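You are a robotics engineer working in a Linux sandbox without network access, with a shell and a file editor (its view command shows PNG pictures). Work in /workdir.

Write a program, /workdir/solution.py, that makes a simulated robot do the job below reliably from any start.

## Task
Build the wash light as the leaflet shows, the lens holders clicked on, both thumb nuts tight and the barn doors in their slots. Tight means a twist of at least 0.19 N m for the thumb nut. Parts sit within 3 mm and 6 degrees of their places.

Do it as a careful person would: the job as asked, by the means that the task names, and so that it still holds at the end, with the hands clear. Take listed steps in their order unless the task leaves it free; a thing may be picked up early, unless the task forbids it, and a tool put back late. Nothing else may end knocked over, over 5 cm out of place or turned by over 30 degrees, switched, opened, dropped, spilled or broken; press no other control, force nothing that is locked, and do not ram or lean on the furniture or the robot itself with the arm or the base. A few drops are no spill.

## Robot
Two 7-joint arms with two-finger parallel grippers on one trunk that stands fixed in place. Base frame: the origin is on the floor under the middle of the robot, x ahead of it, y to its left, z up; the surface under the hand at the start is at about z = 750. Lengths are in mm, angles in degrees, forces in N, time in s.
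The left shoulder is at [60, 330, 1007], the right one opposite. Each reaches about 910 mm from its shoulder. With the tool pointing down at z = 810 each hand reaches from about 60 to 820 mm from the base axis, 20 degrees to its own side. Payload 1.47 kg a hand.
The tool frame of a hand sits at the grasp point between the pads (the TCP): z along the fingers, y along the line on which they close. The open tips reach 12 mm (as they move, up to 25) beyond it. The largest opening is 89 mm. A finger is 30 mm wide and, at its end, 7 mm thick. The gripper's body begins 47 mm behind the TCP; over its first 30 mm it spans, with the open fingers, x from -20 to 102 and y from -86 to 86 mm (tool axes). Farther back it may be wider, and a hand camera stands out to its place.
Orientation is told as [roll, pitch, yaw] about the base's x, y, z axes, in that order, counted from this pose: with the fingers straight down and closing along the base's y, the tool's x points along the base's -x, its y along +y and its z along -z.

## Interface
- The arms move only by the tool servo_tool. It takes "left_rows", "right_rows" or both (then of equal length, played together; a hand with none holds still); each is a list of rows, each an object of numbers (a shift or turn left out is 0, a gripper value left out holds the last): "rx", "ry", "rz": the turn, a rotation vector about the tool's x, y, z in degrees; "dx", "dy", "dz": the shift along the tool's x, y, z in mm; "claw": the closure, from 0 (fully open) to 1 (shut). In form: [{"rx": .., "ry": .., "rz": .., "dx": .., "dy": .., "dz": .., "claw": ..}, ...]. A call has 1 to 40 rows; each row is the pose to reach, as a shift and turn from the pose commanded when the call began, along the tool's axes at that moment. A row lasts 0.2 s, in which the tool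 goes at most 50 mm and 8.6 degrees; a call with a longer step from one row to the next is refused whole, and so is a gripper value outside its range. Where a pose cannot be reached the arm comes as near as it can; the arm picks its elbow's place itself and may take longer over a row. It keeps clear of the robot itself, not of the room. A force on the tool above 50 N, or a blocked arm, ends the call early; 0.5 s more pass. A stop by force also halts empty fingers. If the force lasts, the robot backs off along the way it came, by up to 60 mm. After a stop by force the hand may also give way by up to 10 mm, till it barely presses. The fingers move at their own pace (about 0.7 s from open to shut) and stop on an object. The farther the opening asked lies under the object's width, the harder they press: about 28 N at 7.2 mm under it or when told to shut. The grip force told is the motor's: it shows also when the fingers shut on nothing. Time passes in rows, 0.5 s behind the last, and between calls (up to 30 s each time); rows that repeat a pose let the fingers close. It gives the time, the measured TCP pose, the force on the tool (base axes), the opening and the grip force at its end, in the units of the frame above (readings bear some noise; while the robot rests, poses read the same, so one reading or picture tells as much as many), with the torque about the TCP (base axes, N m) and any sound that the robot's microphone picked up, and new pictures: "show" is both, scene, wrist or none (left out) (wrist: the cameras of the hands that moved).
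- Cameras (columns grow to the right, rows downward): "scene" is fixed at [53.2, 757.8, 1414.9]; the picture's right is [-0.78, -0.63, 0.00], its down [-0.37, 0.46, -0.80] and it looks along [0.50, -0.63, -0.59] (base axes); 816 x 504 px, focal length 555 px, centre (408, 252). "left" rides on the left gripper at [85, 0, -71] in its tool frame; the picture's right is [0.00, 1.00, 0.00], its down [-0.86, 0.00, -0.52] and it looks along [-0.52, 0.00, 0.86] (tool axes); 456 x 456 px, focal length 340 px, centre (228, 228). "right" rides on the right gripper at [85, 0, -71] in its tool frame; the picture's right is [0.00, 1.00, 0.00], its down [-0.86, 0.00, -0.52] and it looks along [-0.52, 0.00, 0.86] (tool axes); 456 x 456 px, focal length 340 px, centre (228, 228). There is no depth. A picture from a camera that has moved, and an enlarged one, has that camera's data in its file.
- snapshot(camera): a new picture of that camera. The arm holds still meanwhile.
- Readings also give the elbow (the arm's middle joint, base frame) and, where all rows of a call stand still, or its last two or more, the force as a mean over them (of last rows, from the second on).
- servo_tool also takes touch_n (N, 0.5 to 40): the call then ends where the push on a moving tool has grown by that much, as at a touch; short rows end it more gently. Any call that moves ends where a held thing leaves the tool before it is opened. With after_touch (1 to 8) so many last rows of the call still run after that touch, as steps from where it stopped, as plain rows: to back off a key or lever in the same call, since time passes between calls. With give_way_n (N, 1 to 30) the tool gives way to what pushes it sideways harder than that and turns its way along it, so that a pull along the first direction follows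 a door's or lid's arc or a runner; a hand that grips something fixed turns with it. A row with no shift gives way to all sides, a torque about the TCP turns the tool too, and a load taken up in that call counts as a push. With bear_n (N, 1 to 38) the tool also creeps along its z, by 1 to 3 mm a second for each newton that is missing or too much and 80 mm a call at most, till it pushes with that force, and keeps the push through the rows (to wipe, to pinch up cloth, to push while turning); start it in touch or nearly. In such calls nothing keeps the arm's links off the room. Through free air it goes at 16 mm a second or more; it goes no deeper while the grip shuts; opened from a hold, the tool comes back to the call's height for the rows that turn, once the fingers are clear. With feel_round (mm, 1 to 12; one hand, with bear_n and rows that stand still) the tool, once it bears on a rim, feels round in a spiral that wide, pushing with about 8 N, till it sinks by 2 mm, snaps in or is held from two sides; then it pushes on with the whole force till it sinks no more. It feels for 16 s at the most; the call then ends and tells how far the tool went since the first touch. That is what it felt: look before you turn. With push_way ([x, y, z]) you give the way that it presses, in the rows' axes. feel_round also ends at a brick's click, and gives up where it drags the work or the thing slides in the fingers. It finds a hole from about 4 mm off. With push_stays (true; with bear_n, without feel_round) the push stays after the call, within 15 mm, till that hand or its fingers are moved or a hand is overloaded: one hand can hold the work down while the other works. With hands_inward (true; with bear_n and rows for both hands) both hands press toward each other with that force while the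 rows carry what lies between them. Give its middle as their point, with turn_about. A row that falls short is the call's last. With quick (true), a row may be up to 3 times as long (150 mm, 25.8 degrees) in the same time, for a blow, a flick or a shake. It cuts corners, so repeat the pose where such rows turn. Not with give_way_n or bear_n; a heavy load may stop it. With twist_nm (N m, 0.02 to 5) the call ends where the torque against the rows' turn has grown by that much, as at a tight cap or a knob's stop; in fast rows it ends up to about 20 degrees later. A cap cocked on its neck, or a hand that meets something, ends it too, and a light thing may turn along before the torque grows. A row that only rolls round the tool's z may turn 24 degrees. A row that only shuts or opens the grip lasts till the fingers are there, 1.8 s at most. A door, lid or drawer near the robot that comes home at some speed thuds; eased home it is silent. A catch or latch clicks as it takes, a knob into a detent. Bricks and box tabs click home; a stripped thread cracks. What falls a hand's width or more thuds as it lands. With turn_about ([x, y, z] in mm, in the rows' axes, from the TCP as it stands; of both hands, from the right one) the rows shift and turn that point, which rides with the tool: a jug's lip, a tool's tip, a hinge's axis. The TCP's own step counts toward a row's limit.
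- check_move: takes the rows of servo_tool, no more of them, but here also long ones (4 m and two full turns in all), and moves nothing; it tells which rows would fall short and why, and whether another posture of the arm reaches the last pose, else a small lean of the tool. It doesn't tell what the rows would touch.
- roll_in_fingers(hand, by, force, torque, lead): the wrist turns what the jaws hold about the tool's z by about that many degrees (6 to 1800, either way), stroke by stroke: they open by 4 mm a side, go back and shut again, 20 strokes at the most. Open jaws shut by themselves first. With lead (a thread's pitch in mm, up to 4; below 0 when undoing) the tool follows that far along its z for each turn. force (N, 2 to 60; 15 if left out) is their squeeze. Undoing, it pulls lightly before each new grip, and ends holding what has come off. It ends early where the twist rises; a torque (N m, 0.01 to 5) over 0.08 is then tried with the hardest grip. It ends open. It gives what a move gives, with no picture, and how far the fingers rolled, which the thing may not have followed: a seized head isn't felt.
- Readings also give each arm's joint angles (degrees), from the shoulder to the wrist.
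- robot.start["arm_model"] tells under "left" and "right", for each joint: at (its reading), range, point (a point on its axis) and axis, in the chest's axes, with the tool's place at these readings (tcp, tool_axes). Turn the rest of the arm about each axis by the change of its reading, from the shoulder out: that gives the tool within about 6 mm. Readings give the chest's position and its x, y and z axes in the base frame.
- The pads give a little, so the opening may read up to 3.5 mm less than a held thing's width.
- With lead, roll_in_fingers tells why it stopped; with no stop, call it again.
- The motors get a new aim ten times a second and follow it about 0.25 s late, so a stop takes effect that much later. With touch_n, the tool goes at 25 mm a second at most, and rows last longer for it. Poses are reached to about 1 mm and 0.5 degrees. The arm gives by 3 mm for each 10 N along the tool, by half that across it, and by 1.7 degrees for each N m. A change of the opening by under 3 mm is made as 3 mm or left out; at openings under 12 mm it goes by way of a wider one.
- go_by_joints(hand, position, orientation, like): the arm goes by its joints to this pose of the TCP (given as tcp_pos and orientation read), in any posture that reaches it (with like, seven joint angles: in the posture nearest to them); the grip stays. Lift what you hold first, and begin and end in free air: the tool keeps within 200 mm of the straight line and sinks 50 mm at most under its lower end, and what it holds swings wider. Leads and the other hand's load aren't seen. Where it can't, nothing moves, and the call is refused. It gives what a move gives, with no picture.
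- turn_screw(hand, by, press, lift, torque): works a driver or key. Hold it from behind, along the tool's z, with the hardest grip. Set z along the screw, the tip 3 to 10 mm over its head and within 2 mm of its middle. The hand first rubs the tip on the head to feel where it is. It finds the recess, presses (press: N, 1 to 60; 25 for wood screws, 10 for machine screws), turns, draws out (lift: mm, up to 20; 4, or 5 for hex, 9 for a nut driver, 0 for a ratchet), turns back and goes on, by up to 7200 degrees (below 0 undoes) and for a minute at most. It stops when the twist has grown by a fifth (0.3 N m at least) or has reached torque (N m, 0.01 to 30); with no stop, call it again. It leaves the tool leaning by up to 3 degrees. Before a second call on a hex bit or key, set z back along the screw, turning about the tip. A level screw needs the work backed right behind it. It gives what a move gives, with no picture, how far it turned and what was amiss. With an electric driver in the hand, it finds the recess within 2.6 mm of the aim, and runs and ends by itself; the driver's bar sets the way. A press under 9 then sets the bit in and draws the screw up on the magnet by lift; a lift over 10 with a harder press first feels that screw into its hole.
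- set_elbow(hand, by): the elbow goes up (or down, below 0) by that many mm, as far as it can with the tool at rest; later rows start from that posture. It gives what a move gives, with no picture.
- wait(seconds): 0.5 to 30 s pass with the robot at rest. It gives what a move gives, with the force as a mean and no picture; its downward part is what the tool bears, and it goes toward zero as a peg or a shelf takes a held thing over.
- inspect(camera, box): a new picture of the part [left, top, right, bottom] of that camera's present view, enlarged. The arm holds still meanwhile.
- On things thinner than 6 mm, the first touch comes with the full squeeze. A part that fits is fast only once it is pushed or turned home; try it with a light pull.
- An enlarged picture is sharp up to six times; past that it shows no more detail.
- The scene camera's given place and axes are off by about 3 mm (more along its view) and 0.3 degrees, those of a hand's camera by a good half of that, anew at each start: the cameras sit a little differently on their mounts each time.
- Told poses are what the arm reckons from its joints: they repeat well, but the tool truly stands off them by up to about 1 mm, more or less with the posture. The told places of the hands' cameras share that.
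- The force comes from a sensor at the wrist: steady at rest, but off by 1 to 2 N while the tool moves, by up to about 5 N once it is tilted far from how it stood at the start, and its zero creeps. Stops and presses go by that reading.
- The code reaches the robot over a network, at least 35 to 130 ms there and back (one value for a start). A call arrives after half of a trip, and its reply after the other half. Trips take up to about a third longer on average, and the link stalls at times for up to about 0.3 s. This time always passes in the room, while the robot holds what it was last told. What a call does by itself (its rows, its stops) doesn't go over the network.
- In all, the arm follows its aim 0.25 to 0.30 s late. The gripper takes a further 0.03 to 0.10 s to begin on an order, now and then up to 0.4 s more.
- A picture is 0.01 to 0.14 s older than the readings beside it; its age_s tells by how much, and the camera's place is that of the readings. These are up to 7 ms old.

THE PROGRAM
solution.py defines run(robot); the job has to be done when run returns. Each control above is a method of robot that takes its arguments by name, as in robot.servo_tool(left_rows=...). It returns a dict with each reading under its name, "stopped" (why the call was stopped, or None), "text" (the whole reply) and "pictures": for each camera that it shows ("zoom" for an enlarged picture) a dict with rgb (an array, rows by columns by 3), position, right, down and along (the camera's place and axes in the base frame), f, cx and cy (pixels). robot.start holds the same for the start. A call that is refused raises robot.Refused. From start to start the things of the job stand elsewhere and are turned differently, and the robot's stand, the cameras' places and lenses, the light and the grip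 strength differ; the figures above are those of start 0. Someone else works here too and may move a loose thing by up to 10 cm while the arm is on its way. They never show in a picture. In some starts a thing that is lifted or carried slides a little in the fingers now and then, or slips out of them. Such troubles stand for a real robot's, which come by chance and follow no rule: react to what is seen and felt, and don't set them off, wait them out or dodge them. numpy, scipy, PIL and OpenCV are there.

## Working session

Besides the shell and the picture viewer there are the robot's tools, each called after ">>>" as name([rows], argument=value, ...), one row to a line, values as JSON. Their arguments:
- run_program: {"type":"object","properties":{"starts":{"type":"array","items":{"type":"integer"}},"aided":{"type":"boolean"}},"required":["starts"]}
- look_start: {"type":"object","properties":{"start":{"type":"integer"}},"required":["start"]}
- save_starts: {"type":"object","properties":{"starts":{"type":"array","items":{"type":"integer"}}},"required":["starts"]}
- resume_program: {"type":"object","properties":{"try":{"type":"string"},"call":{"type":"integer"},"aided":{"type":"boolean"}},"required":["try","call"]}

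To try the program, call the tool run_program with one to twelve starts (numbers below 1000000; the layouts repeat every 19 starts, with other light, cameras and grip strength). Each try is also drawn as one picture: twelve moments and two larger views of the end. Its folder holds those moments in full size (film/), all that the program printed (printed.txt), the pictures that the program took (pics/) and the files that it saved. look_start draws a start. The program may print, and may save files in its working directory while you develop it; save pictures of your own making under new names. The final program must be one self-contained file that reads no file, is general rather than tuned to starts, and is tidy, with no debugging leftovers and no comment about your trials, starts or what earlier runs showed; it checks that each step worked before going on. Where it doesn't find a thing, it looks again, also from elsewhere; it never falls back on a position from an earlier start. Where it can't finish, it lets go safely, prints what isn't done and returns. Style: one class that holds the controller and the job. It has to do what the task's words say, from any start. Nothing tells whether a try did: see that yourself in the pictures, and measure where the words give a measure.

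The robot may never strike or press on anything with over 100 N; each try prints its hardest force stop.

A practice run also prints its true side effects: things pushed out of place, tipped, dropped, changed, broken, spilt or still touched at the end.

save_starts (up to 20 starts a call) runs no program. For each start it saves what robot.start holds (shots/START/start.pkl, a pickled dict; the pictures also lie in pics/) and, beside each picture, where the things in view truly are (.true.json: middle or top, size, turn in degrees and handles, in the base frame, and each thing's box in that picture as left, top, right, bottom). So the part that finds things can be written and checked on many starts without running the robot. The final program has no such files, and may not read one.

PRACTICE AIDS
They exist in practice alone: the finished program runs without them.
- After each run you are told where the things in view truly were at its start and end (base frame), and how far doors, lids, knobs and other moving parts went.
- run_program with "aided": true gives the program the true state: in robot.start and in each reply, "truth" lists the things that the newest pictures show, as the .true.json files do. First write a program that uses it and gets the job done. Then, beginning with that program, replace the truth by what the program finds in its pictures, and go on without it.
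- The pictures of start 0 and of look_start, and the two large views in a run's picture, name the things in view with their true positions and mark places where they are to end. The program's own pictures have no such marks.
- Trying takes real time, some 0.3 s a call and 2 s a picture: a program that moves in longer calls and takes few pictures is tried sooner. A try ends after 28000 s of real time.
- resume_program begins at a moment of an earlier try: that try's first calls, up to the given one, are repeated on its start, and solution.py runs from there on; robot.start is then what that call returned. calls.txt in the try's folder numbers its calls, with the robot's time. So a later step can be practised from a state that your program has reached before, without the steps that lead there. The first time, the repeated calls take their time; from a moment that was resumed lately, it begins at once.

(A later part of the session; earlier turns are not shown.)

```bash
cd /workdir; sed -n 291,560p src/f_robot.py
```

```text
            self.note(kind, frame)
        return frame is not None

    def search(self, kind, spot):
        """Look for a part round the spot where it was last, then over the whole bench."""
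        print("  search", kind.name, np.round(spot))  #DEV
        if self.look_round(kind, spot):
            return
        views, region = self.looks_from(self.lookouts()), self.top.copy()
        for _ in range(2):
            frame = locate(kind, views, self.things(), self.heights(), self.top, region, self.rng, 0.3)
            if frame is not None:
                spot = apply(frame, middle_of(kind))
                if self.look_round(kind, spot):
                    return
                region &= ~around(spot, 100)
        raise Setback(f"the {kind.name} is not to be seen")

    def take_stock(self):
        """Find the housing, set the cameras right on it, and find all the parts."""
        views = self.looks_from(self.lookouts())
        self.housing = self.find_big(HOUSING, views, *self.BENCH)
        if self.housing is None:
            raise Setback("the housing is not to be seen")
        close = [view for hand in reversed(SIDES) for view in self.calibrate(hand)]
        for view in views + close:
            view.camera = view.tcp @ self.mounts[view.hand]
        self.housing = with_yoke(self.housing, close)
        self.rack = pose()
        self.loose = [thing_of(door, pose((0, y, RACK_FLOOR)), RACK) for door, y in RACKED]
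        if not self.find_base(RACK, views, *self.BENCH):
            self.search_base(RACK, self.housing[:3, 3])
        cover = self.find_big(COVER, views, *self.BENCH)
        self.loose += [] if cover is None else [thing_of(COVER, cover)]
        self.top, self.ground = backdrop(views, self.floor, self.things())
        for kind in (HOLDER, LENS, SPACER, NUT):
            self.find_small(kind, views, *self.BENCH)
        print("stock", [(t.kind.name[-6:], *t.frame[:2, 3].round().astype(int).tolist()) for t in self.loose])  #DEV

    # ------------------------------------------------------------ what is known of the bench

    def unseen(self, kind):
        """How many parts of a kind are still wanted and not found."""
        wanted = sum(wanted is kind for step in self.steps for wanted, _ in step)
        return max(0, wanted - sum(thing.kind is kind for thing in self.loose))

    def present_step(self):
        return next((step for step in self.steps if step), [])

    def count_in(self, index):
        """Note that a part of the leaflet's present step is in its seat."""
        kind, seat = self.present_step().pop(index)
        self.built.append((kind, seat))
        self.slack += [seat] * (kind is NUT)

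    def count_out(self, kind, seat):
        """Note that a part is no longer in its seat."""
        self.built = [(other, place) for other, place in self.built if not np.allclose(place, seat)]
        self.slack = [place for place in self.slack if not np.allclose(place, seat)]
        for step, listed in zip(self.steps, STEPS):
            step += [(other, place) for other, place in listed if np.allclose(place, seat)]
        self.strayed.append(thing_of(kind, self.housing @ seat))

    def note(self, kind, frame):
        """Note a part that has been found again: in its seat, standing on the bench, or fallen."""
        if kind is SPACER and slant(frame) > 90:
            frame = turned(frame, kind, (0, 0, 0, 180, 0, 0))
        if kind.symmetry is ANY_TURN:
            frame = frame @ pose(yaw=np.degrees(np.arctan2(frame[2, 1], frame[2, 0])))
        print("  noted", kind.name, apply(frame, middle_of(kind)).round(), "tilt", round(slant(frame)))  #DEV
        for index, (wanted, seat) in enumerate(self.present_step()):
            off = inverse(self.housing @ seat) @ frame
            square = kind.symmetry is ANY_TURN or abs(wrap(heading(off), 180)) < 5
            if wanted is kind and square and slant(off) < 6 and seated(kind, off[:3, 3]):
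                if kind is not HOLDER or self.press_home(seat) or off[2, 3] < 1:
                    return self.count_in(index)
        if slant(frame) < 7 and frame[2, 3] < self.floor + 3 and not is_door(kind):
            self.loose.append(thing_of(kind, pose((*frame[:2, 3], self.floor), heading(frame))))
        else:
            on_housing = np.all(abs(apply(inverse(self.housing) @ frame, middle_of(kind))[:2]) < (90, 66))
            self.loose.append(thing_of(kind, frame, HOUSING if on_housing else None, True))

    def on(self, base):
        return [thing for thing in self.loose if thing.base is base]

    def shift(self, base, frame):
        """Note that the housing or the rack stands at this frame, with what is on it."""
        change = frame @ inverse(self.rack if base is RACK else self.housing)
        for thing in self.on(base):
            thing.frame = change @ thing.frame
        self.rack, self.housing = (frame, self.housing) if base is RACK else (self.rack, frame)

    def forget(self, thing):
        self.loose = [other for other in self.loose if other is not thing]

    def lose(self, thing):
        self.forget(thing)
        self.strayed.append(thing)

    def things(self):
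        """All that stands on the bench."""
        things = [thing_of(kind, frame) for kind, frame in ((HOUSING, self.housing), (RACK, self.rack))
                  if frame is not None]
        return things + self.loose + [thing_of(kind, self.housing @ seat) for kind, seat in self.built]

    def bases_near(self, spot):
        return [base for base in self.things()[:2] if apart(base.frame[:3, 3], spot) < 190]

    def heights(self, without=None):
        return with_things(self.ground, [thing for thing in self.things() if thing is not without])

    def room(self, without=None):
        """A map of how far the bench is bare round each place."""
        return CELL * ndimage.distance_transform_edt(self.top & (self.heights(without) < self.floor + 1))

    def charts(self, without=None):
        heights = self.heights(without)
        return [grown(heights, margin) for margin in MARGINS]

    # ------------------------------------------------------------ choosing how to hold a part

    def rate(self, hand, goal, points, charts, lift):
        """How good a pose of the tool is for working; below -100 if it will not do."""
        spare = min(spare_reach(hand, goal), spare_reach(hand, shifted(goal, (0, 0, lift))))
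        turn, radius = abs(wrist_turn(hand, goal)), apart(goal[:3, 3], SHOULDERS[hand])
        if spare < 7 or turn > 155:
            return -1000.0
        placed = apply(goal, points)
        index = cells(placed)
        room = sum(bool(np.all(placed[:, 2] > chart[index])) for chart in charts)
        shunned = sum(name == hand and apart(frame[:3, 3], goal[:3, 3]) < 30
                      and abs(wrap(heading(frame) - heading(goal))) < 50 for name, frame in self.shunned)
        if room == 0:
            return -1000.0
        return (3 * np.sqrt(room) - max(0, 40 - spare) / 15 - max(0, 300 - radius) / 25
                - max(0, turn - 120) / 25 - 5 * shunned)

    def put_poses(self, hand, kind, seat, grip, charts):
        """For each turn of the grip about the seat's upright, how good the tool's pose is."""
        points, rated = underside(kind.width + 8), {}
        inward = self.housing[:2, 3] - seat[:2, 3]
        for turn in kind.turns:
            goal = seat @ pose((0, 0, kind.stop), turn) @ grip
            sight = goal[:2, 0] @ inward / max(np.linalg.norm(inward), 20)
            rated[turn] = self.rate(hand, goal, points, charts, kind.entry - kind.stop + 25) + 1.2 * sight
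        return rated

    def choose(self, kind, seat):
        """The best part, hand, grip and turn for filling a seat; with no seat, for picking up."""
        options, puts, seat_charts = [], {}, self.charts()
        for thing in [thing for thing in self.loose if thing.kind is kind and not thing.fallen]:
            charts, points = self.charts(thing), underside(kind.opening)
            for hand, lean in itertools.product(SIDES, self.LEANS):
                grip = grip_on(kind, lean)
                if (hand, lean) not in puts:
                    puts[hand, lean] = (dict.fromkeys(kind.turns, 0.0) if seat is None
                                        else self.put_poses(hand, kind, seat, grip, seat_charts))
                for turn in kind.turns:
                    put = max(((turn + more) % 360 for more in kind.symmetry), key=puts[hand, lean].get)
                    goal = thing.frame @ pose(yaw=turn) @ grip
                    score = (self.rate(hand, goal, points, charts, self.LOOK) + puts[hand, lean][put]
                             - abs(lean) / 5 - 0.5 * (hand in self.parked)
                             - abs(wrap(heading(goal) - heading(self.tcp(hand)))) / 400)
                    if score > -100:
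                        options.append(SimpleNamespace(score=score, thing=thing, hand=hand, turn=put - turn,
                                                       grip=pose(yaw=turn) @ grip, width=kind.width,
                                                       opening=kind.opening, by="top"))
        return max(options, key=lambda option: option.score, default=None)

    def best_seat(self, hand, kind, grip, charts):
        """The best free seat for a part in this grip: its score, and the part's frame on the housing."""
        return max(((score, seat @ pose(yaw=turn)) for wanted, seat in sum(self.steps, []) if wanted is kind
                    for turn, score in self.put_poses(hand, kind, self.housing @ seat, grip, charts).items()
                    if turn in kind.symmetry), key=lambda option: option[0])

    def door_lean(self, hand, kind, charts):
        """The best lean for this hand to set a door in with, and its score."""
        rated = {lean: self.best_seat(hand, kind, grip_on(kind, lean), charts)[0] - abs(lean) / 5
                 for lean in self.LEANS}
        return max(rated.items(), key=lambda option: option[1])

    def upright_hand(self, seat, tips, opening):
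        """The best hand and turn for working straight down on a seat, with the fingertips so high over it."""
        charts, points = self.charts(), underside(opening)
        inward = (self.housing - self.housing @ seat)[:2, 3]
        goals = {turn: self.housing @ seat @ tool((0, 0, tips + tip_depth(opening)), turn) for turn in ANY_TURN}
        rated = {(hand, turn): self.rate(hand, goal, points[points[:, 2] < 0], charts, 25)
                 - 0.5 * (hand in self.parked) + goal[:2, 0] @ inward / 50
                 for hand in SIDES for turn, goal in goals.items()}
        if max(rated.values()) < -100:
            raise Setback("no hand reaches it upright")
        return max(rated, key=rated.get)

    def hold_options(self, thing, holds, charts):
        """The ways in which a hand can get these holds on a fallen part, each with its score."""
        kind, turns = thing.kind, [pose(yaw=turn) for turn in thing.kind.turns]
        sets_in = {hand: not is_door(kind) or self.door_lean(hand, kind, charts)[1] > -100 for hand in SIDES}
        for hold, turn in itertools.product(holds, turns):
            grip = turn @ hold.grip
            goal = thing.frame @ grip
            for hand in SIDES if slant(goal @ DOWN) < 47 else ():
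                rating, room = max((self.rate(hand, goal, underside(hold.width + room), charts, 30) + room / 6, room)
                                   for room in (16, 11, 7))
                if rating < -100:
                    continue
                if hold.by == "top":
                    useful = kind.symmetry is ANY_TURN or self.best_seat(hand, kind, grip, charts)[0] > -100
                else:
                    useful = hold.by == "foot" and sets_in[other_than(hand)]
                score = rating + hold.merit + 8 * useful - slant(goal @ DOWN) / 10 - 6 * abs(goal[2, 1])
                yield SimpleNamespace(score=score, thing=thing, hand=hand, grip=grip, width=hold.width,
                                      opening=hold.width + room, by=hold.by)

    def choose_hold(self, thing):
        """The best hand and grip for taking up a fallen part, or None."""
        charts = self.charts(thing)
        options = list(self.hold_options(thing, holds_on(thing.kind), charts))
        if all(option.score < 11 for option in options):
            options += self.hold_options(thing, pinches_on(thing.kind), charts)
        return max(options, key=lambda option: option.score, default=None)

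    def choose_push(self, thing):
        """The best hand, pose and stroke for pushing a part along the bench to where there is more room, or None."""
        hull = apply(thing.frame, np.vstack(hull_points(thing.kind.solid)))
        middle = np.r_[apply(thing.frame, middle_of(thing.kind))[:2], self.floor + 1]
        room, points, options = self.room(thing), underside(0), []
        before, after = self.charts(), self.charts(thing)
        for way, length in itertools.product(np.c_[ring(1, 16), np.zeros(16)], (45, 80, 120)):
            blocked = [np.mean(room[cells(hull + share * length * way)] == 0) for share in (0, 0.3, 0.6, 1)]
            if max(blocked) > blocked[0] + 0.08:
                continue
            start = middle - (np.max((middle - hull) @ way) + 20) * way
            for hand, yaw, lean in itertools.product(SIDES, range(0, 360, 30), (0, 20, 35)):
                goal = tool(start, yaw, lean) @ pose((15 * (lean > 0), 0, -tip_depth(0)))
                rating = min(self.rate(hand, shifted(goal, part * length * way), points, after if part else before, 40)
                             for part in (0, 0.3, 0.6, 1))
                score = rating + min(room[cells(middle + length * way)], 130) / 10 - lean / 15
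                options.append(SimpleNamespace(score=score, hand=hand, goal=goal, stroke=length * way))
        return max((option for option in options if option.score > -100), key=lambda option: option.score, default=None)

    def free_place(self, hand):
        """A clear place on the bench for the held part, if possible one that both hands reach."""
        held, size, rest = self.held, size_of(self.held.kind), pose()
        hull = np.vstack(hull_points(held.kind.solid))
        if held.by != "top":
            rest = DOWN @ held.frame
            rest = shifted(rest, -np.r_[apply(rest, middle_of(held.kind))[:2], apply(rest, hull)[:, 2].min()])
        room, charts, options = self.room(), self.charts(), []
        points = np.vstack([underside(held.width + 8), apply(held.frame, hull)])
        for x, y in grid(range(260, 760, 20), range(-500, 501, 20)):
            if room[cells((x, y))] > min(size + 12, 70):
                spare = min(spare_reach(name, tool((x, y, self.floor + 100), 0)) for name in SIDES)
                options.append((min(room[cells((x, y))] - size, 70) + min(spare, 50) / 2
                                - apart((x, y), self.tcp(hand)[:3, 3]) / 20, x, y))
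        for _, x, y in sorted(options, reverse=True):
            rated = {turn: self.rate(hand, pose((x, y, self.floor + 8), turn) @ rest @ inverse(held.frame), points,
                                     charts, 40) for turn in ANY_TURN}
            if max(rated.values()) > 0:
                return pose((x, y, self.floor), max(rated, key=rated.get)) @ rest
        raise Setback("there is no room to put it down")
```

```bash
cd /workdir; cat src/g_job.py
```

```text
    # ------------------------------------------------------------ measuring from close by

    def measure_rack(self, view):
        doors = [(thing.kind.model, thing.frame) for thing in self.on(RACK)]
        found = measure(RACK, self.rack, [view], 2.0, doors)
        print("  rack", found.x.round(1), round(found.support, 2), found.count)  #DEV
        if found.support < 0.45 or found.count < 30:
            self.strayed.append(thing_of(RACK, self.rack))
            raise Setback("the rack is not where it was")
        self.shift(RACK, shifted(found.frame, (0, 0, self.floor - found.frame[2, 3])))

    def measure_work(self, view, spread=2.0, more=()):
        """Fit the housing with what is built on it, and with more parts in their seats if given."""
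        model, screens = list(HOUSING.model), []
        for kind, seat in [*self.built, *more]:
            if kind is COVER:
                model, screens = raised(COVER.model, seat), []
            elif kind is HOLDER:
                model += raised(HOLDER.model, seat)
            else:
                screens.append((kind.model, self.housing @ seat))
        screens += [(thing.kind.model, thing.frame) for thing in self.on(HOUSING)]
        if self.holds(view.hand):
            screens.append((self.held.kind.model, view.tcp @ self.held.frame))
        level = shifted(self.housing, (0, 0, self.floor - self.housing[2, 3]))
        found = fit(model, [view], lambda x, _: nudged(level, x), (spread, spread, 0.7, spread / 2), screens,
                    reach=2.5 * spread + 2)
        print("  work", found.x.round(2), round(found.support, 2), found.count, found.error.round(2))  #DEV
        if found.support < 0.62 or found.count < 40:
            self.strayed.append(thing_of(HOUSING, self.housing))
            raise Setback("the housing is not where it was")
        self.shift(HOUSING, found.frame)

    def measure_loose(self, view, thing):
        """Measure a part that waits to be picked up."""
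        if thing.base is RACK:
            return self.measure_rack(view)
        others = [(screen_of(other.kind), other.frame) for other in self.things() if thing.fallen and other is not thing]
        found = measure(thing.kind, thing.frame, [view], 3.0, others)
        print("  spot", found.x.round(1), round(found.support, 2), found.count)  #DEV
        if found.support < 0.42 or found.count < 15:
            self.lose(thing)
            raise Setback("it is not where it was")
        thing.frame = found.frame

    def measure_held(self, view):
        """Find how the part sits between the fingers."""
        held = self.held
        if is_door(held.kind):
            return
        pivot = pose((0, 0, tip_depth(held.width) - 5))

        def place(x, _):
            return view.tcp @ pivot @ pose(x[:3], x[5], x[3], x[4]) @ inverse(pivot) @ held.frame

        spread = (1.5, 0.5, 1.5, 1.5, 0.5, 1.5) if held.kind is COVER else (0.1, 0.5, 2.0, 0.3, 0.01, 0.01)
        found = fit(held.kind.model, [view], place, spread, reach=7.0, gap=1.0)
        print("  held", found.x.round(2), round(found.support, 2), found.count)  #DEV
        if found.support < 0.4:
            held.by = "side"
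            raise Setback("it has shifted between the fingers")
        if found.support > 0.6:
            held.frame = inverse(view.tcp) @ found.frame

    def measure_placed(self, view, kind, seat):
        """How far a part stands off its seat (x, y, z), or None if it is not to be seen near it."""
        frame = self.housing @ seat
        screens = [(other.model, self.housing @ place) for other, place in self.built
                   if other is not HOLDER and not np.allclose(place, seat)]
        screens += [([disc(2.6, 0, STUD_TOP, at) for at in STUDS], self.housing)]
        spread = (0.8, 0.3, 2.5, 0.5, 1.5) if is_door(kind) else (0.8, 0.8, 2.5, 0.3, 0.01)
        found = fit(SPACER_TOP if kind is SPACER else kind.model, [view],
                    lambda x, _: frame @ pose(x[:3], x[3], 0, x[4]), spread, screens, reach=9.0)
        print("  placed", found.x.round(2), round(found.support, 2), found.count, found.error.round(2))  #DEV
        return found.x[:3] if found.support > 0.5 and found.count > 15 else None

    # ------------------------------------------------------------ picking up and putting down

    def fetch(self, choice):
        hand, thing = choice.hand, choice.thing
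        goal = thing.frame @ choice.grip
        back = -goal[:3, 2] if thing.fallen else np.array([0.0, 0.0, 1.0])
        self.travel(hand, within_reach(hand, shifted(goal, self.LOOK * back), 5), choice.opening)
        self.measure_loose(self.look(hand), thing)
        goal = thing.frame @ choice.grip
        stopped = self.move(hand, [shifted(goal, 35 * back), goal], 5.0, touch_n=6)
        if stopped and not self.at(hand, goal, 4.0):
            self.shunned.append((hand, goal))
            self.move(hand, [shifted(goal, self.LOOK * back)], 9.0)
            self.measure_loose(self.look(hand), thing)
            raise Setback("the fingers met something on their way down")
        if not thing.fallen:
            self.measure_loose(self.look(hand), thing)
        if not self.at(hand, thing.frame @ choice.grip, 4.0):
            raise Setback("the fingers are not round it")
        if apply(goal, underside(choice.width))[:, 2].min() < self.floor + 2.2:
            self.set_fingers(hand, choice.width + 5)
            self.touch_bench(hand)
        if not self.grasp(hand, choice.width):
            self.set_fingers(hand, choice.opening)
            self.shunned.append((hand, goal))
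            self.lose(thing)
            raise Setback("the fingers did not get it")
        self.forget(thing)
        frame = inverse(choice.grip) if thing.fallen else inverse(self.tcp(hand)) @ thing.frame
        self.hold(hand, thing.kind, frame, choice.by)
        self.rise(hand, 25, 6.0)

    def grasp(self, hand, width):
        """Shut the fingers; tells whether they hold something of this width."""
        self.set_fingers(hand, max(0, width - 12))
        self.log(hand, "grip")  #DEV
        return abs(self.opening(hand) - width) < min(3.0, 0.6 * width)

    def hold(self, hand, kind, frame, by):
        """Note that a part is between the fingers, at this frame of the tool's, by its top, foot or side."""
        middle = apply(frame, middle_of(kind))
        self.held = SimpleNamespace(hand=hand, kind=kind, frame=shifted(frame, (0, -middle[1], 0)), by=by,
                                    width=self.opening(hand), tries=0)

    def carrying(self, place, height):
        """The tool's pose with which the held part is at this height over a place."""
        return shifted(place @ inverse(self.held.frame), (0, 0, height))

    def height_over(self, hand, place):
        return (self.tcp(hand) @ self.held.frame)[2, 3] - place[2, 3]

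    def lower(self, hand, place, entry, stop):
        """Lower the held part from above its entry till it touches or is this high over its place."""
        self.move(hand, [self.carrying(place, entry + 4)], 4.0)
        if apart(self.tcp(hand)[:3, 3], self.carrying(place, 0)[:3, 3]) > 0.6:
            self.move(hand, [self.carrying(place, entry + 3)])
        self.move(hand, [self.carrying(place, stop)], 1.5, touch_n=4)
        self.log(hand, "down %.1f off %s" % (self.height_over(hand, place), (inverse(place) @ self.tcp(hand) @ self.held.frame)[:2, 3].round(1)))  #DEV

    def feel_in(self, hand, place):
        """Bring the held part into its hole or onto its stud; tells whether it went in."""
        kind = self.held.kind
        self.lower(hand, place, kind.entry, kind.stop - (0 if kind is SPACER else 2))
        ways = [(5, 4, dict(give_way_n=1)), (8, 10, dict(feel_round=3)), (8, 10, dict(feel_round=6))]
        for force, rows, options in ways[:2] if is_door(kind) else ways:
            if self.height_over(hand, place) < kind.entered:
                break
            self.bear(hand, force, rows, **options)
        print("  end %.1f" % self.height_over(hand, place))  #DEV
        return self.height_over(hand, place) < kind.entered

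    def put_down(self):
        """Stand or lay the held part on the bench."""
        held, hand = self.held, self.held.hand
        place = self.free_place(hand)
        self.travel(hand, self.carrying(place, 25))
        self.lower(hand, place, 12, -15)
        thing = thing_of(held.kind, shifted(place, np.r_[(self.tcp(hand) @ held.frame - place)[:2, 3], 0]))
        (self.loose if held.by == "top" and not is_door(held.kind) else self.strayed).append(thing)
        self.release(hand)

    # ------------------------------------------------------------ setting a fallen part right

    def meet(self, hand, goal):
        """Bring a hand from its own side to a slanting pose in front of the robot."""
        self.parked.discard(hand)
        self.swing(hand, tool(goal[:3, 3] + (0, 90 * SIDES[hand], 0), heading(goal)))
        if self.move(hand, [goal], 20.0) or not self.at(hand, goal, 6.0):
            raise Setback("the hands do not get together")

    def stand_back(self, hand):
        """Undo a meeting: bring a hand back to its own side, pointing down."""
        here = self.tcp(hand)
        self.move(hand, [tool(here[:3, 3] + (0, 90 * SIDES[hand], 0), heading(here))], 20.0)

    def pass_over(self):
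        """Pass a part that is held by its foot to the other hand, which takes it by its top."""
        giver, taker, kind = self.held.hand, other_than(self.held.hand), self.held.kind
        lean = np.degrees(np.arctan2(self.held.frame[0, 2] + 1e-3, -self.held.frame[2, 2]))
        self.meet(giver, tool(self.MEETING, 90 * SIDES[giver] * np.sign(lean), lean / 2))
        part = self.tcp(giver) @ self.held.frame
        if is_door(kind):
            grip, facing = grip_on(kind, self.door_lean(taker, kind, self.charts())[0]), (1, 0, 0)
        else:
            grip, facing = tool((0, 0, kind.foot + 3.5 + tip_depth(kind.width)), 0), (0, 0, np.sign(abs(lean) - 135))
        grip = max((pose(yaw=turn) @ grip for turn in kind.turns), key=lambda grip: (part @ grip)[:3, 0] @ facing)
        self.set_fingers(taker, max(kind.opening, 40))
        self.meet(taker, part @ grip @ pose((0, 0, -60)))
        if self.move(taker, [part @ grip], 4.0, touch_n=6) or not self.grasp(taker, kind.width):
            self.set_fingers(taker, max(kind.opening, 40))
            self.move(taker, [part @ grip @ pose((0, 0, -60))], 10.0)
            raise Setback("the other hand did not get it")
        self.hold(taker, kind, inverse(grip), "top")
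        self.set_fingers(giver, kind.foot_width + 20)
        self.move(giver, [self.tcp(giver) @ pose((0, 0, -45))], 8.0)
        self.stand_back(giver)
        if not is_door(kind):
            self.stand_back(taker)

    def show_door(self):
        """Hold the door up to the other hand's camera, to see how it sits between the fingers."""
        held, hand, watcher = self.held, self.held.hand, other_than(self.held.hand)
        door = pose(self.MEETING, roll=-45 * SIDES[hand]) @ pose((0, 0, 8))
        goal = max((door @ pose(yaw=turn) @ inverse(held.frame) for turn in HALF_TURN), key=lambda goal: goal[0, 0])
        if not self.at(hand, goal, 40.0):
            self.meet(hand, goal)
        self.set_fingers(watcher, 89)
        self.meet(watcher, tool(np.add(self.MEETING, (0, 80 * SIDES[watcher], 70)), -90 * SIDES[watcher], -20))
        view, pivot = self.look(watcher), pose((0, 0, 10))
        found = fit(held.kind.model, [view],
                    lambda x, _: self.tcp(hand) @ pivot @ pose(x[:3], x[4], x[3]) @ inverse(pivot) @ held.frame,
                    (4, 0.5, 6, 5, 0.5), [(fingers(held.width), self.tcp(hand))], reach=25.0)
        print("  shown", found.x.round(2), round(found.support, 2), found.count)  #DEV
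        self.stand_back(watcher)
        self.stand_back(hand)
        if found.support < 0.5:
            raise Setback("the door is not to be made out between the fingers")
        held.frame = pivot @ pose(found.x[:3] * (1, 0, 1), pitch=found.x[3]) @ inverse(pivot) @ held.frame

    def touch_bench(self, hand):
        """Sink till the fingertips rest lightly on what lies under them."""
        self.move(hand, [shifted(self.tcp(hand), (0, 0, -6))], 0.6, touch_n=2.5)
        self.log(hand, "touch")  #DEV

    def push_clear(self, thing):
        """Push a part that no hand can get hold of with the shut fingers, and look for it afterwards."""
        push = self.choose_push(thing)
        if push is None:
            self.lose(thing)
            raise Setback(f"no hand can get at the {thing.kind.name}")
        print("take up: push", thing.kind.name, push.hand, round(push.score, 1), push.stroke.round(), round(slant(push.goal @ DOWN)))  #DEV
        hand = push.hand
        self.travel(hand, shifted(push.goal, (0, 0, 40)), 0)
        self.shunned.append((hand, push.goal))
        if not self.move(hand, [shifted(push.goal, (0, 0, 2))], 5.0, touch_n=4):
            self.touch_bench(hand)
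            self.move(hand, [shifted(self.tcp(hand), push.stroke)], 5.0, touch_n=12)
            self.log(hand, "pushed")  #DEV
            thing.frame = shifted(thing.frame, 0.6 * push.stroke)
            self.move(hand, [shifted(self.tcp(hand), (0, 0, 3) - 0.1 * push.stroke)], 5.0)
        self.lose(thing)
        self.rise(hand, 60, 9.0)

    # ------------------------------------------------------------ building a part in

    def install(self, hand, seat):
        """Carry the held part to its seat and set it in."""
        kind = self.held.kind
        for _ in range(1 if is_door(kind) else 2):
            self.travel(hand, self.carrying(self.housing @ seat, kind.entry + 14))
            view = self.look(hand)
            self.measure_held(view)
            if kind is not COVER:
                self.measure_work(view)
            if self.click_on(hand, self.housing @ seat) if kind is HOLDER else self.feel_in(hand, self.housing @ seat):
                return
            self.ease(hand)
            self.rise(hand, 20, 5.0)
        self.strayed += [thing_of(HOUSING, self.housing)] * (kind is COVER)
        raise Setback("it does not go in")

    def click_on(self, hand, place):
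        """Push the held lens holder onto its LED; tells whether it clicked or at least sits on it."""
        self.sounds = []
        self.lower(hand, place, HOLDER.entry, -1.5)
        for rows, options in ((7, dict(give_way_n=2)), (10, dict(feel_round=3))):
            if not self.clicked():
                self.bear(hand, 19, rows, **options)
        return self.clicked() or self.height_over(hand, place) < HOLDER.entered

    def clicked(self):
        return self.sounds[-1:] in (["snap"], ["click"])

    def press_home(self, seat):
        """Press with the fingertips on a lens holder that sits on its LED; tells whether it clicked."""
        hand, turn = self.upright_hand(seat, 20, 22)
        top, self.sounds = self.housing @ seat @ tool((0, 0, 20 + tip_depth(22)), turn), []
        for force in (24, 32):
            if not self.clicked():
                self.travel(hand, shifted(top, (0, 0, 18)), 22)
                self.move(hand, [shifted(top, (0, 0, -2))], 2.0, touch_n=4)
                self.bear(hand, force, 10, give_way_n=2)
                self.ease(hand)
                self.rise(hand, 45, 9.0)
        return self.clicked()

    def draw_near(self, hand):
        """With the cover's knob still in the fingers, slide the work into the arms' reach if it is not."""
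        spots = np.vstack([np.c_[STUDS, [160] * 2], np.c_[np.array(SOCKETS)[:, :2], [195] * 4]])
        outline = np.vstack(hull_points(HOUSING.solid + COVER.solid))
        others = grown(with_things(self.ground, self.loose + [thing_of(RACK, self.rack)]), 8) > self.floor + 5

        def lacks(frame):
            return [max(0, 14 - max(spare_reach(name, tool(spot, 0)) for name in SIDES)) for spot in apply(frame, spots)]

        def cost(way):
            blocked = any(others[cells(apply(shifted(self.housing, way * share), outline))].any() for share in (0.5, 1))
            return 5 * sum(lacks(shifted(self.housing, way))) + np.linalg.norm(way) + 1000 * (blocked and way.any())

        if not any(lacks(self.housing)[:2]) and all(self.choose(kind, self.housing @ seat) for kind, seat in self.steps[-1]):
            return
        way = min((np.r_[step, 0] for radius in (0, 14, 22, 30, 38) for step in ring(radius, 24)), key=cost)
        print("  draw", way.round(), cost(way), cost(way * 0))  #DEV
        if way.any():
            self.move(hand, [shifted(self.tcp(hand), way)], 2.5, touch_n=20)
            self.bear(hand, 1.5, 5, give_way_n=1)
            self.shift(HOUSING, shifted(self.housing, np.r_[(self.tcp(hand) @ self.held.frame - self.housing)[:2, 3], 0]))

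    def facing(self, hand, door):
        """A pose from which a hand's camera sees the face of a door, with little turning of the wrist."""
        def merit(frame):
            eye, turn = apply(inverse(door) @ frame, self.mounts[hand][:3, 3]), wrist_turn(hand, frame)
            return abs(eye[1]) - abs(turn - wrist_turn(hand, self.tcp(hand))) / 4 - 9 * max(0, abs(turn) - 140)

        return max((within_reach(hand, door @ tool((0, 0, 135), turn) @ pose((25, 0, 0)), 20) for turn in ANY_TURN),
                   key=merit)

    def check(self, hand, kind, seat):
        """Whether the part just let go is seen to be in its seat."""
        if is_door(kind):
            self.travel(hand, self.facing(hand, self.housing @ seat), 89)
        view = self.look(hand)
        if kind is COVER:
            found = measure(COVER, self.housing @ seat, [view], 3.0)
            print("  cover", found.x.round(2), round(found.support, 2), found.count)  #DEV
            if found.support > 0.6:
                self.shift(HOUSING, found.frame @ inverse(seat))
        if not seated(kind, self.measure_placed(view, kind, seat)):
            self.measure_work(view, 4.0, [(kind, seat)])
            if not seated(kind, self.measure_placed(view, kind, seat)):
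                return False
        return kind is not HOLDER or self.clicked() or self.press_home(seat)

    def tighten(self, seat):
        """Turn a thumb nut down till it is tight."""
        def grip(turn, tips):
            return self.housing @ seat @ tool((0, 0, tips + tip_depth(NUT.width)), turn)

        def roll(by):
            self.move(hand, [grip(heading(self.tcp(hand)) - heading(self.housing), 14)], 3.0, touch_n=6)
            reply = self.call("roll_in_fingers", hand=hand, by=by, lead=0.5 * np.sign(by), torque=self.TORQUE)
            self.log(hand, "roll", reply)  #DEV
            return reply["stopped"]

        hand, turn = self.upright_hand(seat, 14, NUT.opening)
        self.travel(hand, within_reach(hand, grip(turn, 45), 5), NUT.opening)
        view = self.look(hand)
        self.measure_work(view)
        self.measure_placed(view, NUT, seat)  #DEV
        self.move(hand, [grip(turn, 28)], 3.0, touch_n=6)
        stop = next((stop for stop in map(roll, [1080] * 5) if stop), "")
        self.rise(hand, 32, 8.0)
        self.travel(hand, within_reach(hand, grip(turn, 45), 5), NUT.opening)
        view = self.look(hand)
        self.measure_work(view, 4.0)
        off = self.measure_placed(view, NUT, seat)
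        if not seated(NUT, off):
            self.count_out(NUT, seat)
        if "twist" not in stop or off is None or off[2] > 2.2:
            raise Setback("it is not tight")

    # ------------------------------------------------------------ the job

    def build_in(self, seat):
        """Set the held part into a seat of the leaflet's present step, let go and see that it is right."""
        hand, kind, step = self.held.hand, self.held.kind, self.present_step()
        index = min(range(len(step)), key=lambda i: apart(step[i][1][:3, 3], seat[:3, 3]))
        self.install(hand, seat)
        if kind is COVER:
            self.draw_near(hand)
        self.strayed.append(thing_of(kind, self.housing @ seat))
        self.release(hand)
        if not self.check(hand, *step[index]):
            raise Setback("it does not sit right")
        self.strayed.pop()
        self.count_in(index)

    def next_part(self):
        """Build in one part of the leaflet's present step: the one that is hardest to reach."""
        step = self.present_step()
        for kind, _ in step:
            if self.unseen(kind):
                return self.search(kind, self.last_seen.get(kind.name, self.housing[:3, 3]))
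        choices = [(self.choose(kind, self.housing @ seat), kind, seat) for kind, seat in step]
        fallen = [thing for thing in self.loose if thing.fallen and any(thing.kind is kind for kind, _ in step)]
        if fallen:
            hold, choices = self.choose_hold(fallen[0]), [option for option in choices if option[0]]
            print("take up", fallen[0].kind.name, hold and (hold.hand, hold.by, round(float(hold.score), 1), round(hold.width), round(hold.opening), "slant", round(slant(fallen[0].frame @ hold.grip @ DOWN))))  #DEV
            in_the_way = any(option[0].thing.base is RACK and apart(self.rack[:3, 3], fallen[0].frame[:3, 3]) < 150
                             for option in choices)
            if not in_the_way or (hold and hold.by != "side"):
                return self.fetch(hold) if hold else self.push_clear(fallen[0])
        choice, kind, seat = min(choices, key=lambda option: option[0].score if option[0] else -100)
        if choice is None:
            return self.hand_on(kind)
        print(len(self.built), kind.name, choice.hand, choice.thing.frame[:2, 3].round(), round(slant(choice.grip @ DOWN)))  #DEV
        seat = seat @ pose(yaw=choice.turn)
        if kind is COVER:
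            self.travel(choice.hand, shifted(self.housing @ seat @ choice.grip, (0, 0, 30)))
            self.measure_work(self.look(choice.hand))
        self.fetch(choice)
        self.build_in(seat)

    def hand_on(self, kind):
        """Take up a part that no hand can both take and set in, to give it a better place on the bench."""
        choice = self.choose(kind, None)
        if choice is not None:
            return self.fetch(choice)
        for thing in self.loose:
            thing.fallen |= thing.kind is kind
        raise Setback(f"no hand can take the {kind.name} from above")

    def go_on_with_held(self):
        """Set in a door or the cover, measured anew; put any other part on the bench to be taken anew."""
        held = self.held
        held.tries += 1
        due = held.tries <= 3 and any(kind is held.kind for kind, _ in self.present_step())
        if due and held.by == "foot":
            return self.pass_over()
        if due and held.by == "top" and held.kind.symmetry is HALF_TURN:
            if is_door(held.kind):
                self.show_door()
            score, seat = self.best_seat(held.hand, held.kind, inverse(held.frame), self.charts())
            if score > -100:
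                return self.build_in(seat)
        self.put_down()

    def advance(self):
        """Do the next thing that is due."""
        if self.top is None:
            self.take_stock()
        elif self.strayed and self.held and self.held.kind is COVER:
            self.put_down()
        elif self.strayed:
            lost = self.strayed.pop()
            if lost.kind is HOUSING or lost.kind is RACK:
                self.search_base(lost.kind, lost.frame[:3, 3])
            else:
                self.last_seen[lost.kind.name] = apply(lost.frame, middle_of(lost.kind))
                self.search(lost.kind, self.last_seen[lost.kind.name])
        elif self.held:
            self.go_on_with_held()
        elif self.slack:
            self.tighten(self.slack[0])
            self.slack.pop(0)
        else:
            self.next_part()

    def build(self):
        tries, progress = 0, None
        while (any(self.steps) or self.slack) and tries < self.PATIENCE:
            if progress != (len(self.built), len(self.slack)):
                tries, progress = 0, (len(self.built), len(self.slack))
                self.mark()  #DEV
            tries += 1
            try:
                self.advance()
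            except (Setback, ValueError, LookupError) as setback:
                isinstance(setback, Setback) or print(traceback.format_exc()[-1200:])  #DEV
                print(f"Trying again: {setback}.")
                self.back_off()

    def back_off(self):
        """After a setback, get the working hand out of the work."""
        for hand in SIDES:
            with contextlib.suppress(Setback):
                if self.tcp(hand)[2, 3] < self.floor + 200:
                    self.ease(hand)
                    self.rise(hand, 45, 9.0)
                elif slant(self.tcp(hand) @ DOWN) > 35:
                    self.stand_back(hand)

    def finish(self):
        """Let go of what is held, draw both hands back and say what is left undone."""
        for _ in range(2):
            with contextlib.suppress(Setback):
                if self.held:
                    self.put_down()
            with contextlib.suppress(Setback):
                for hand in sorted(SIDES, key=lambda name: name in self.parked):
                    self.swing(hand, tool((300, 170 * SIDES[hand], 1100), 10 * SIDES[hand]))
        undone = [f"{kind.name} not built in" for step in self.steps for kind, _ in step]
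        undone += ["thumb nut not tight"] * len(self.slack)
        print("Not done: " + ", ".join(undone) if undone else "The wash light is built.")


def run(robot):
    job = WashLight(robot)
    try:
        job.build()
    finally:
        job.finish()
```

```bash
cd /workdir; ls runs/025_start56 runs/025_start56/pics | head -80; echo; cat runs/025_start56/printed.txt | head -40; echo; tail -30 runs/025_start56/full.txt; grep -n stock runs/025_start*/full.txt; cat dev_tail.py build.py
```

```text
runs/025_start56:
calls.txt
film
film.png
full.txt
pics
printed.txt
solution.py
state_01.pkl
state_02.pkl
state_03.pkl
state_04.pkl
state_05.pkl
state_06.pkl
state_07.pkl
state_08.pkl
state_09.pkl
state_10.pkl
state_11.pkl
state_b118.pkl

runs/025_start56/pics:
000_left.json
000_left.png
000_right.json
000_right.png
000_scene.json
000_scene.png
005_left.json
005_left.png
008_left.json
008_left.png
012_left.json
012_left.png
015_left.json
015_left.png
017_left.json
017_left.png
023_right.json
023_right.png
027_right.json
027_right.png
032_right.json
032_right.png
035_right.json
035_right.png
037_right.json
037_right.png
040_right.json
040_right.png
043_right.json
043_right.png
045_right.json
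045_right.png
048_right.json
048_right.png
054_left.json
054_left.png
056_left.json
056_left.png
059_left.json
059_left.png
062_left.json
062_left.png
065_left.json
065_left.png
067_left.json
067_left.png
074_left.json
074_left.png
083_left.json
083_left.png
086_left.json
086_left.png
088_left.json
088_left.png
094_left.json
094_left.png
103_left.json
103_left.png

   [117] servo_tool stopped=stopped in row 8 (left hand): the held thing left the tool; the commanded pose is now the measured one
Trying again: it slipped out of the fingers.
  search lens [314. -49. 820.]
  noted lens [305. -24. 758.] tilt 0
  TRUE held cover spacer [-0.6  1.1 -2.6] tilt 0 0
  TRUE held front cover [-0.5 -0.6  6.5] tilt 0 0
  TRUE held front cover [ 1.3 -0.7  5.7] tilt 6 0
  search thumb nut [ 464. -103.  749.]

  held [-0.04  0.01 -0.21 -0.25  0.   -0.  ] 0.9 36
  work [-0.21  0.11 -0.24 -0.08] 0.9 256 [0.07 0.05 0.13 0.07]
  [224] down 22.6 off [-0.1 -0.2] [403.6, -92.4, 862.8] F [-0.2, 0.0, -0.3] w 15.5 j [ 36  21  17 108  -8  51  46] 
  end 22.6
  placed [ 0.34  0.22  0.31 -0.   -0.  ] 0.92 33 [0.63 0.16 1.18 0.3  0.01]
mark 10 call 227 t 510.1
10 cover left [525. 350.] 0
  work [ 0.32 -0.03 -0.23 -0.02] 0.96 431 [0.04 0.04 0.1  0.04]
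  spot [-0.8  0.3 -0.3  0.1] 0.97 697
  spot [-0.3  0.1 -0.4 -0. ] 0.95 488
  [234] grip [523.8, 349.8, 811.4] F [0.0, -0.2, -0.3] w 19.5 j [ -4  13   2 129   0  38 -17] 
  TRUE held front cover [-0.5 -0.6  6.5] tilt 0 0
  held [ 0.29  0.01  4.08 -3.34  0.72 -2.59] 0.55 378
  [241] down 21.5 off [0.3 0.4] [463.6, -103.2, 888.3] F [0.0, -0.2, -2.7] w 19.5 j [ 32  29  19  93 -10  60  13] 
  [242] bear 5 {'give_way_n': 1} [463.6, -103.4, 888.3] F [-0.8, 0.3, 3.2] w 19.5 j [ 32  29  19  93 -10  60  13] 
  [243] bear 8 {'feel_round': 3} [463.1, -98.9, 881.6] F [-1.2, -0.6, -1.5] w 19.5 j [ 32  29  19  94 -10  60  13] the left : [-0.4, 4.9, -6.5] stopped in row 10 (left hand): it sank and bears again, or is held from two sides; 
  [244] bear 8 {'feel_round': 6} [461.6, -102.0, 880.5] F [-6.2, -10.1, 6.1] w 19.5 j [ 31  28  19  96 -11  57  12] the left : [-1.5, -3.1, -1.1]
  end 13.7
  [245] bear 1.5 {'give_way_n': 1} [461.3, -102.5, 880.6] F [-1.0, -2.3, 1.0] w 19.5 j [ 32  29  18  94 -12  58  14] 
  TRUE held front cover [ 1.3 -0.7  5.7] tilt 6 0
  held [-0.48 -0.02  6.    6.41  0.49 -2.75] 0.9 683
  [252] down -0.9 off [0.5 0.3] [466.8, -105.3, 871.7] F [0.1, -0.1, -0.3] w 19.5 j [ 33  36  19  84 -10  69  10] 
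  end -0.9
  cover [ 0.49  0.19 -0.71  0.08] 0.91 629
  placed [-0.01  0.   -0.04  0.    0.  ] 0.91 629 [0.03 0.03 0.07 0.03 0.01]
mark 11 call 255 t 580.9
  search thumb nut [ 464. -103.  749.]
  locate 0.32 [416.  81. 771.] 59
  locate 0.32 [416.  81. 771.] 59
  locate 0.32 [416.  81. 771.] 59
runs/025_start39/full.txt:3:stock [('n door', 445, -240), ('n door', 485, -242), ('n door', 525, -244), ('n door', 565, -246), ('cover', 562, 381), ('holder', 260, 302), ('holder', 253, 87), ('holder', 569, 106), ('holder', 396, 314), ('lens', 267, -204), ('lens', 351, -91), ('lens', 243, -38), ('lens', 470, -86), ('spacer', 323, 196), ('spacer', 489, 226), ('mb nut', 538, -123), ('mb nut', 240, -95)]
runs/025_start40/full.txt:3:stock [('n door', 558, -271), ('n door', 597, -262), ('n door', 636, -253), ('n door', 675, -244), ('cover', 743, 336), ('holder', 565, 424), ('holder', 477, 117), ('holder', 433, 192), ('holder', 514, 245), ('lens', 594, -98), ('lens', 489, -150), ('lens', 452, -245), ('lens', 433, -63), ('spacer', 811, 81), ('spacer', 681, -107), ('mb nut', 784, -6), ('mb nut', 726, -114)]
runs/025_start42/full.txt:3:stock [('n door', 492, -200), ('n door', 532, -197), ('n door', 572, -194), ('n door', 612, -191), ('cover', 604, 429), ('holder', 311, 293), ('holder', 276, 47), ('holder', 296, 226), ('holder', 394, 511), ('lens', 297, -273), ('lens', 354, -179), ('lens', 420, -92), ('lens', 422, -23), ('spacer', 368, -76), ('spacer', 350, 424), ('mb nut', 308, -13), ('mb nut', 481, -42)]
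runs/025_start48/full.txt:3:stock [('n door', 524, -269), ('n door', 563, -275), ('n door', 603, -281), ('n door', 643, -287), ('cover', 581, 278), ('holder', 280, -39), ('holder', 608, 49), ('holder', 360, 207), ('holder', 451, 153), ('lens', 318, -275), ('lens', 578, -162), ('lens', 377, -180), ('lens', 445, -189), ('spacer', 408, 303), ('spacer', 580, -21), ('mb nut', 290, 73), ('mb nut', 290, 73)]
runs/025_start50/full.txt:3:stock [('n door', 431, -189), ('n door', 469, -203), ('n door', 506, -217), ('n door', 543, -231), ('cover', 629, 392), ('holder', 705, 230), ('holder', 445, 253), ('holder', 682, 76), ('holder', 451, 364), ('lens', 683, -255), ('lens', 369, -24), ('lens', 679, -56), ('lens', 443, 119), ('spacer', 467, -85), ('spacer', 736, 4), ('mb nut', 760, -97), ('mb nut', 665, -114)]
runs/025_start51/full.txt:3:stock [('n door', 400, -240), ('n door', 440, -240), ('n door', 480, -240), ('n door', 520, -240), ('cover', 501, 375), ('holder', 316, 402), ('holder', 323, 284), ('holder', 558, 108), ('holder', 479, 93), ('lens', 274, -201), ('lens', 329, 59), ('lens', 235, -62), ('lens', 338, -353), ('spacer', 249, 342), ('spacer', 428, 127), ('mb nut', 261, -289), ('mb nut', 245, 44)]
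runs/025_start52/full.txt:3:stock [('n door', 600, -239), ('n door', 640, -239), ('n door', 680, -239), ('n door', 720, -239), ('cover', 658, 399), ('holder', 789, 178), ('holder', 527, 382), ('holder', 439, 93), ('holder', 786, 276), ('lens', 528, -328), ('lens', 741, -118), ('lens', 495, -34), ('lens', 783, 10), ('spacer', 476, 232), ('spacer', 535, 188), ('mb nut', 633, -72), ('mb nut', 568, -133)]
runs/025_start53/full.txt:3:stock [('n door', 594, -171), ('n door', 634, -169), ('n door', 674, -167), ('n door', 714, -166), ('cover', 691, 489), ('holder', 507, 473), ('holder', 588, 278), ('holder', 479, 354), ('holder', 466, 180), ('lens', 533, -290), ('lens', 712, -300), ('lens', 485, -211), ('lens', 454, -139), ('spacer', 570, -88), ('spacer', 430, -6), ('mb nut', 637, -300), ('mb nut', 476, -1)]
runs/025_start54/full.txt:3:stock [('n door', 461, -387), ('n door', 500, -383), ('n door', 540, -380), ('n door', 580, -376), ('cover', 587, 309), ('holder', 269, -126), ('holder', 309, 65), ('holder', 354, 218), ('holder', 419, 240), ('lens', 405, -232), ('lens', 559, -66), ('lens', 342, -206), ('lens', 586, -184), ('spacer', 343, 149), ('spacer', 584, 51), ('mb nut', 307, -349), ('mb nut', 455, 165)]
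runs/025_start55/full.txt:3:stock [('n door', 595, -195), ('n door', 635, -195), ('n door', 675, -195), ('n door', 715, -195), ('cover', 572, 363), ('holder', 352, 431), ('holder', 662, 225), ('holder', 409, 221), ('holder', 321, 189), ('lens', 490, -118), ('lens', 609, 166), ('lens', 489, -272), ('lens', 576, -111), ('spacer', 601, 241), ('spacer', 346, -9), ('mb nut', 350, 325), ('mb nut', 595, 61)]
runs/025_start56/full.txt:3:stock [('n door', 495, -293), ('n door', 535, -297), ('n door', 575, -300), ('n door', 614, -304), ('cover', 525, 350), ('holder', 556, 171), ('holder', 618, 130), ('holder', 413, 191), ('holder', 221, 54), ('lens', 231, -363), ('lens', 428, -309), ('lens', 296, 26), ('lens', 366, 37), ('spacer', 339, 207), ('spacer', 539, 58), ('mb nut', 367, 113)]
runs/025_start68/full.txt:3:stock [('n door', 566, -246), ('n door', 606, -243), ('n door', 646, -240), ('n door', 686, -237), ('cover', 735, 397), ('holder', 503, 408), ('holder', 460, 317), ('holder', 500, 111), ('holder', 401, 158), ('lens', 381, -314), ('lens', 580, -152), ('lens', 471, -357), ('lens', 439, -211), ('spacer', 556, 212), ('spacer', 443, 76), ('mb nut', 507, -208), ('mb nut', 714, 117)]


import pickle, base64, time, traceback
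np.set_printoptions(precision=2, suppress=True, linewidth=200)
KINDS = {k.name: k for k in (HOUSING, COVER, RACK, HOLDER, LENS, SPACER, NUT, SHORT_DOOR, LONG_DOOR)}
_call = WashLight.call
def call(self, control, **a):
    self.n = getattr(self, "n", 0) + 1
    r = _call(self, control, **a)
    if (r.get("stopped") or r.get("heard")) and control != "roll_in_fingers" and "bear_n" not in a and ("touch_n" not in a or r.get("heard") or "force on the tool changed" not in r["stopped"]):
        print("   [%d] %s stopped=%s heard=%s" % (self.n, control, r.get("stopped"), r.get("heard")))
    LOG.append((self.n, control, a, slim(r)))
    if r.get("truth") and r.get("pictures") and self.held is not None and self.held.kind is not NUT:
        h = self.held; f = self.tcp(h.hand) @ h.frame
        c = apply(f, (0, 0, max(p.high for p in h.kind.solid) / 2))
        t = min(r["truth"], key=lambda t: np.linalg.norm(c - t["centre"]))
        off = self.tcp(h.hand)[:3, :3].T @ (t["centre"] - c)
        if np.linalg.norm(off) > 2 or abs(t["tilt"] - slant(f)) > 2:
            print("  TRUE held", t["name"], off.round(1), "tilt", t["tilt"], round(slant(f)))
    return r
LOG = []
def slim(r):
    r = dict(r)
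    r["truth"] = [{k: t[k] for k in ("name", "centre", "yaw", "tilt")} for t in r.get("truth") or []] if r.get("pictures") else []
    r["pictures"] = {c: {k: v for k, v in p.items() if k != "rgb"} for c, p in (r.get("pictures") or {}).items()}
    return r
WashLight.call = call
def log(self, hand, tag, reply=None):
    o = self.readings
    extra = ""
    if reply:
        extra = " ".join(l for l in reply["text"].split("\n") if not (l.split(":")[0].split("_", 1)[-1] in ("tcp_pos", "orientation", "wrist_force", "ft_torque", "grip_width", "grip_force", "joint angles", "elbow", "mean force") or l.startswith(("clock", "chest", "left joints allow", "right joints allow", "stops so far"))))
    print("  [%d]" % self.n, tag, o[hand + "_tcp_pos"], "F", o[hand + "_wrist_force"], "w", o[hand + "_grip_width"], "j", np.round(o[hand + "_joint angles"]).astype(int), extra.replace("the commanded pose is now the measured one", "").replace("tool went since the first touch", "")[:200])
WashLight.log = log
def mark(self, name=None):
    if self.top is None:
        return
    state = dict(mounts=self.mounts, housing=self.housing, rack=self.rack, parked=self.parked, floor=self.floor,
                 loose=[(t.kind.name, t.frame, t.base and t.base.name, t.fallen) for t in self.loose], slack=self.slack, built=[(k.name, f) for k, f in self.built], steps=[[(k.name, f) for k, f in st] for st in self.steps], n=getattr(self, "n", 0),
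                 strayed=[(t.kind.name, t.frame) for t in self.strayed], top=self.top, ground=self.ground.astype(np.int16))
    import zlib
    open("state_%s.pkl" % (name or "%02d%s" % (len(self.built), "s" * len(self.slack))), "wb").write(zlib.compress(pickle.dumps(state)))
    print("mark", len(self.built), "call", state["n"], "t", self.readings["clock"])
WashLight.mark = mark
_back_off = WashLight.back_off
def back_off(self):
    _back_off(self)
    if self.held is None:
        self.mark("b%d" % self.n)
WashLight.back_off = back_off
def restore(w, blob):
    import zlib
    s = pickle.loads(zlib.decompress(base64.b64decode(blob)))
    w.mounts, w.housing, w.rack, w.parked, w.floor, w.top, w.n = s["mounts"], s["housing"], s["rack"], s["parked"], s["floor"], s["top"], s["n"]
    w.ground = s["ground"].astype(np.float32)
    w.loose = [thing_of(KINDS[n], f, KINDS.get(b), *x) for n, f, b, *x in s["loose"]]
    w.slack = s["slack"]
    w.strayed = [thing_of(KINDS[n], f) for n, f in s.get("strayed", [])]
    w.built = [(KINDS[n], f) for n, f in s["built"]]
    w.steps = [[(KINDS[n], f) for n, f in st] for st in s["steps"]]
def run(robot):
    if STATE and not robot.start.get("pictures", {}).get("left") or STATE and not robot.start["pictures"].get("right"):
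        robot.start["pictures"] = {h: dict(right=[1, 0, 0], down=[0, 1, 0], along=[0, 0, 1], position=[0, 0, 0]) for h in SIDES}
    w = WashLight(robot)
    LOG.append((0, "start", STATE, slim(robot.start)))
    if STATE:
        restore(w, STATE)
    try:
        EXPERIMENT(w)
    except Exception:
        print(traceback.format_exc()[-1200:])
    w.finish()
    pickle.dump(LOG, open("log.pkl", "wb"))
import builtins
FULL = open("full.txt", "w")
SHOW = ("DROP", "Trying", "take up", "  noted", "Not done", "The wash", "Trace", "  TRUE", "   [", "  shown", "  search")
def print(*a):
    builtins.print(*a, file=FULL, flush=True)
    if str(a[0]).startswith(SHOW):
        builtins.print(" ".join(map(str, a))[:1300 if str(a[0]).startswith("Trace") else 130])
def EXPERIMENT(w):
    w.build()
"""python3 build.py final | dev [state file] [experiment file]"""
import sys,glob,base64,re
src=''.join(open(f).read() for f in sorted(glob.glob('/workdir/src/*.py')))
if sys.argv[1]=='final':
    src=''.join(l for l in src.splitlines(True) if '#DEV' not in l)
else:
    src+=open('/workdir/dev_tail.py').read()
    st=[a for a in sys.argv[2:] if a.endswith('.pkl')]
    src+='STATE=%r\n'%(base64.b64encode(open(st[0],'rb').read()).decode() if st else None)
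    for a in sys.argv[2:]:
        if a.endswith('.py'):src+=open(a).read()
open('/workdir/solution.py','w').write(src);compile(src,'s','exec');print(len(src.splitlines()),'lines')
```

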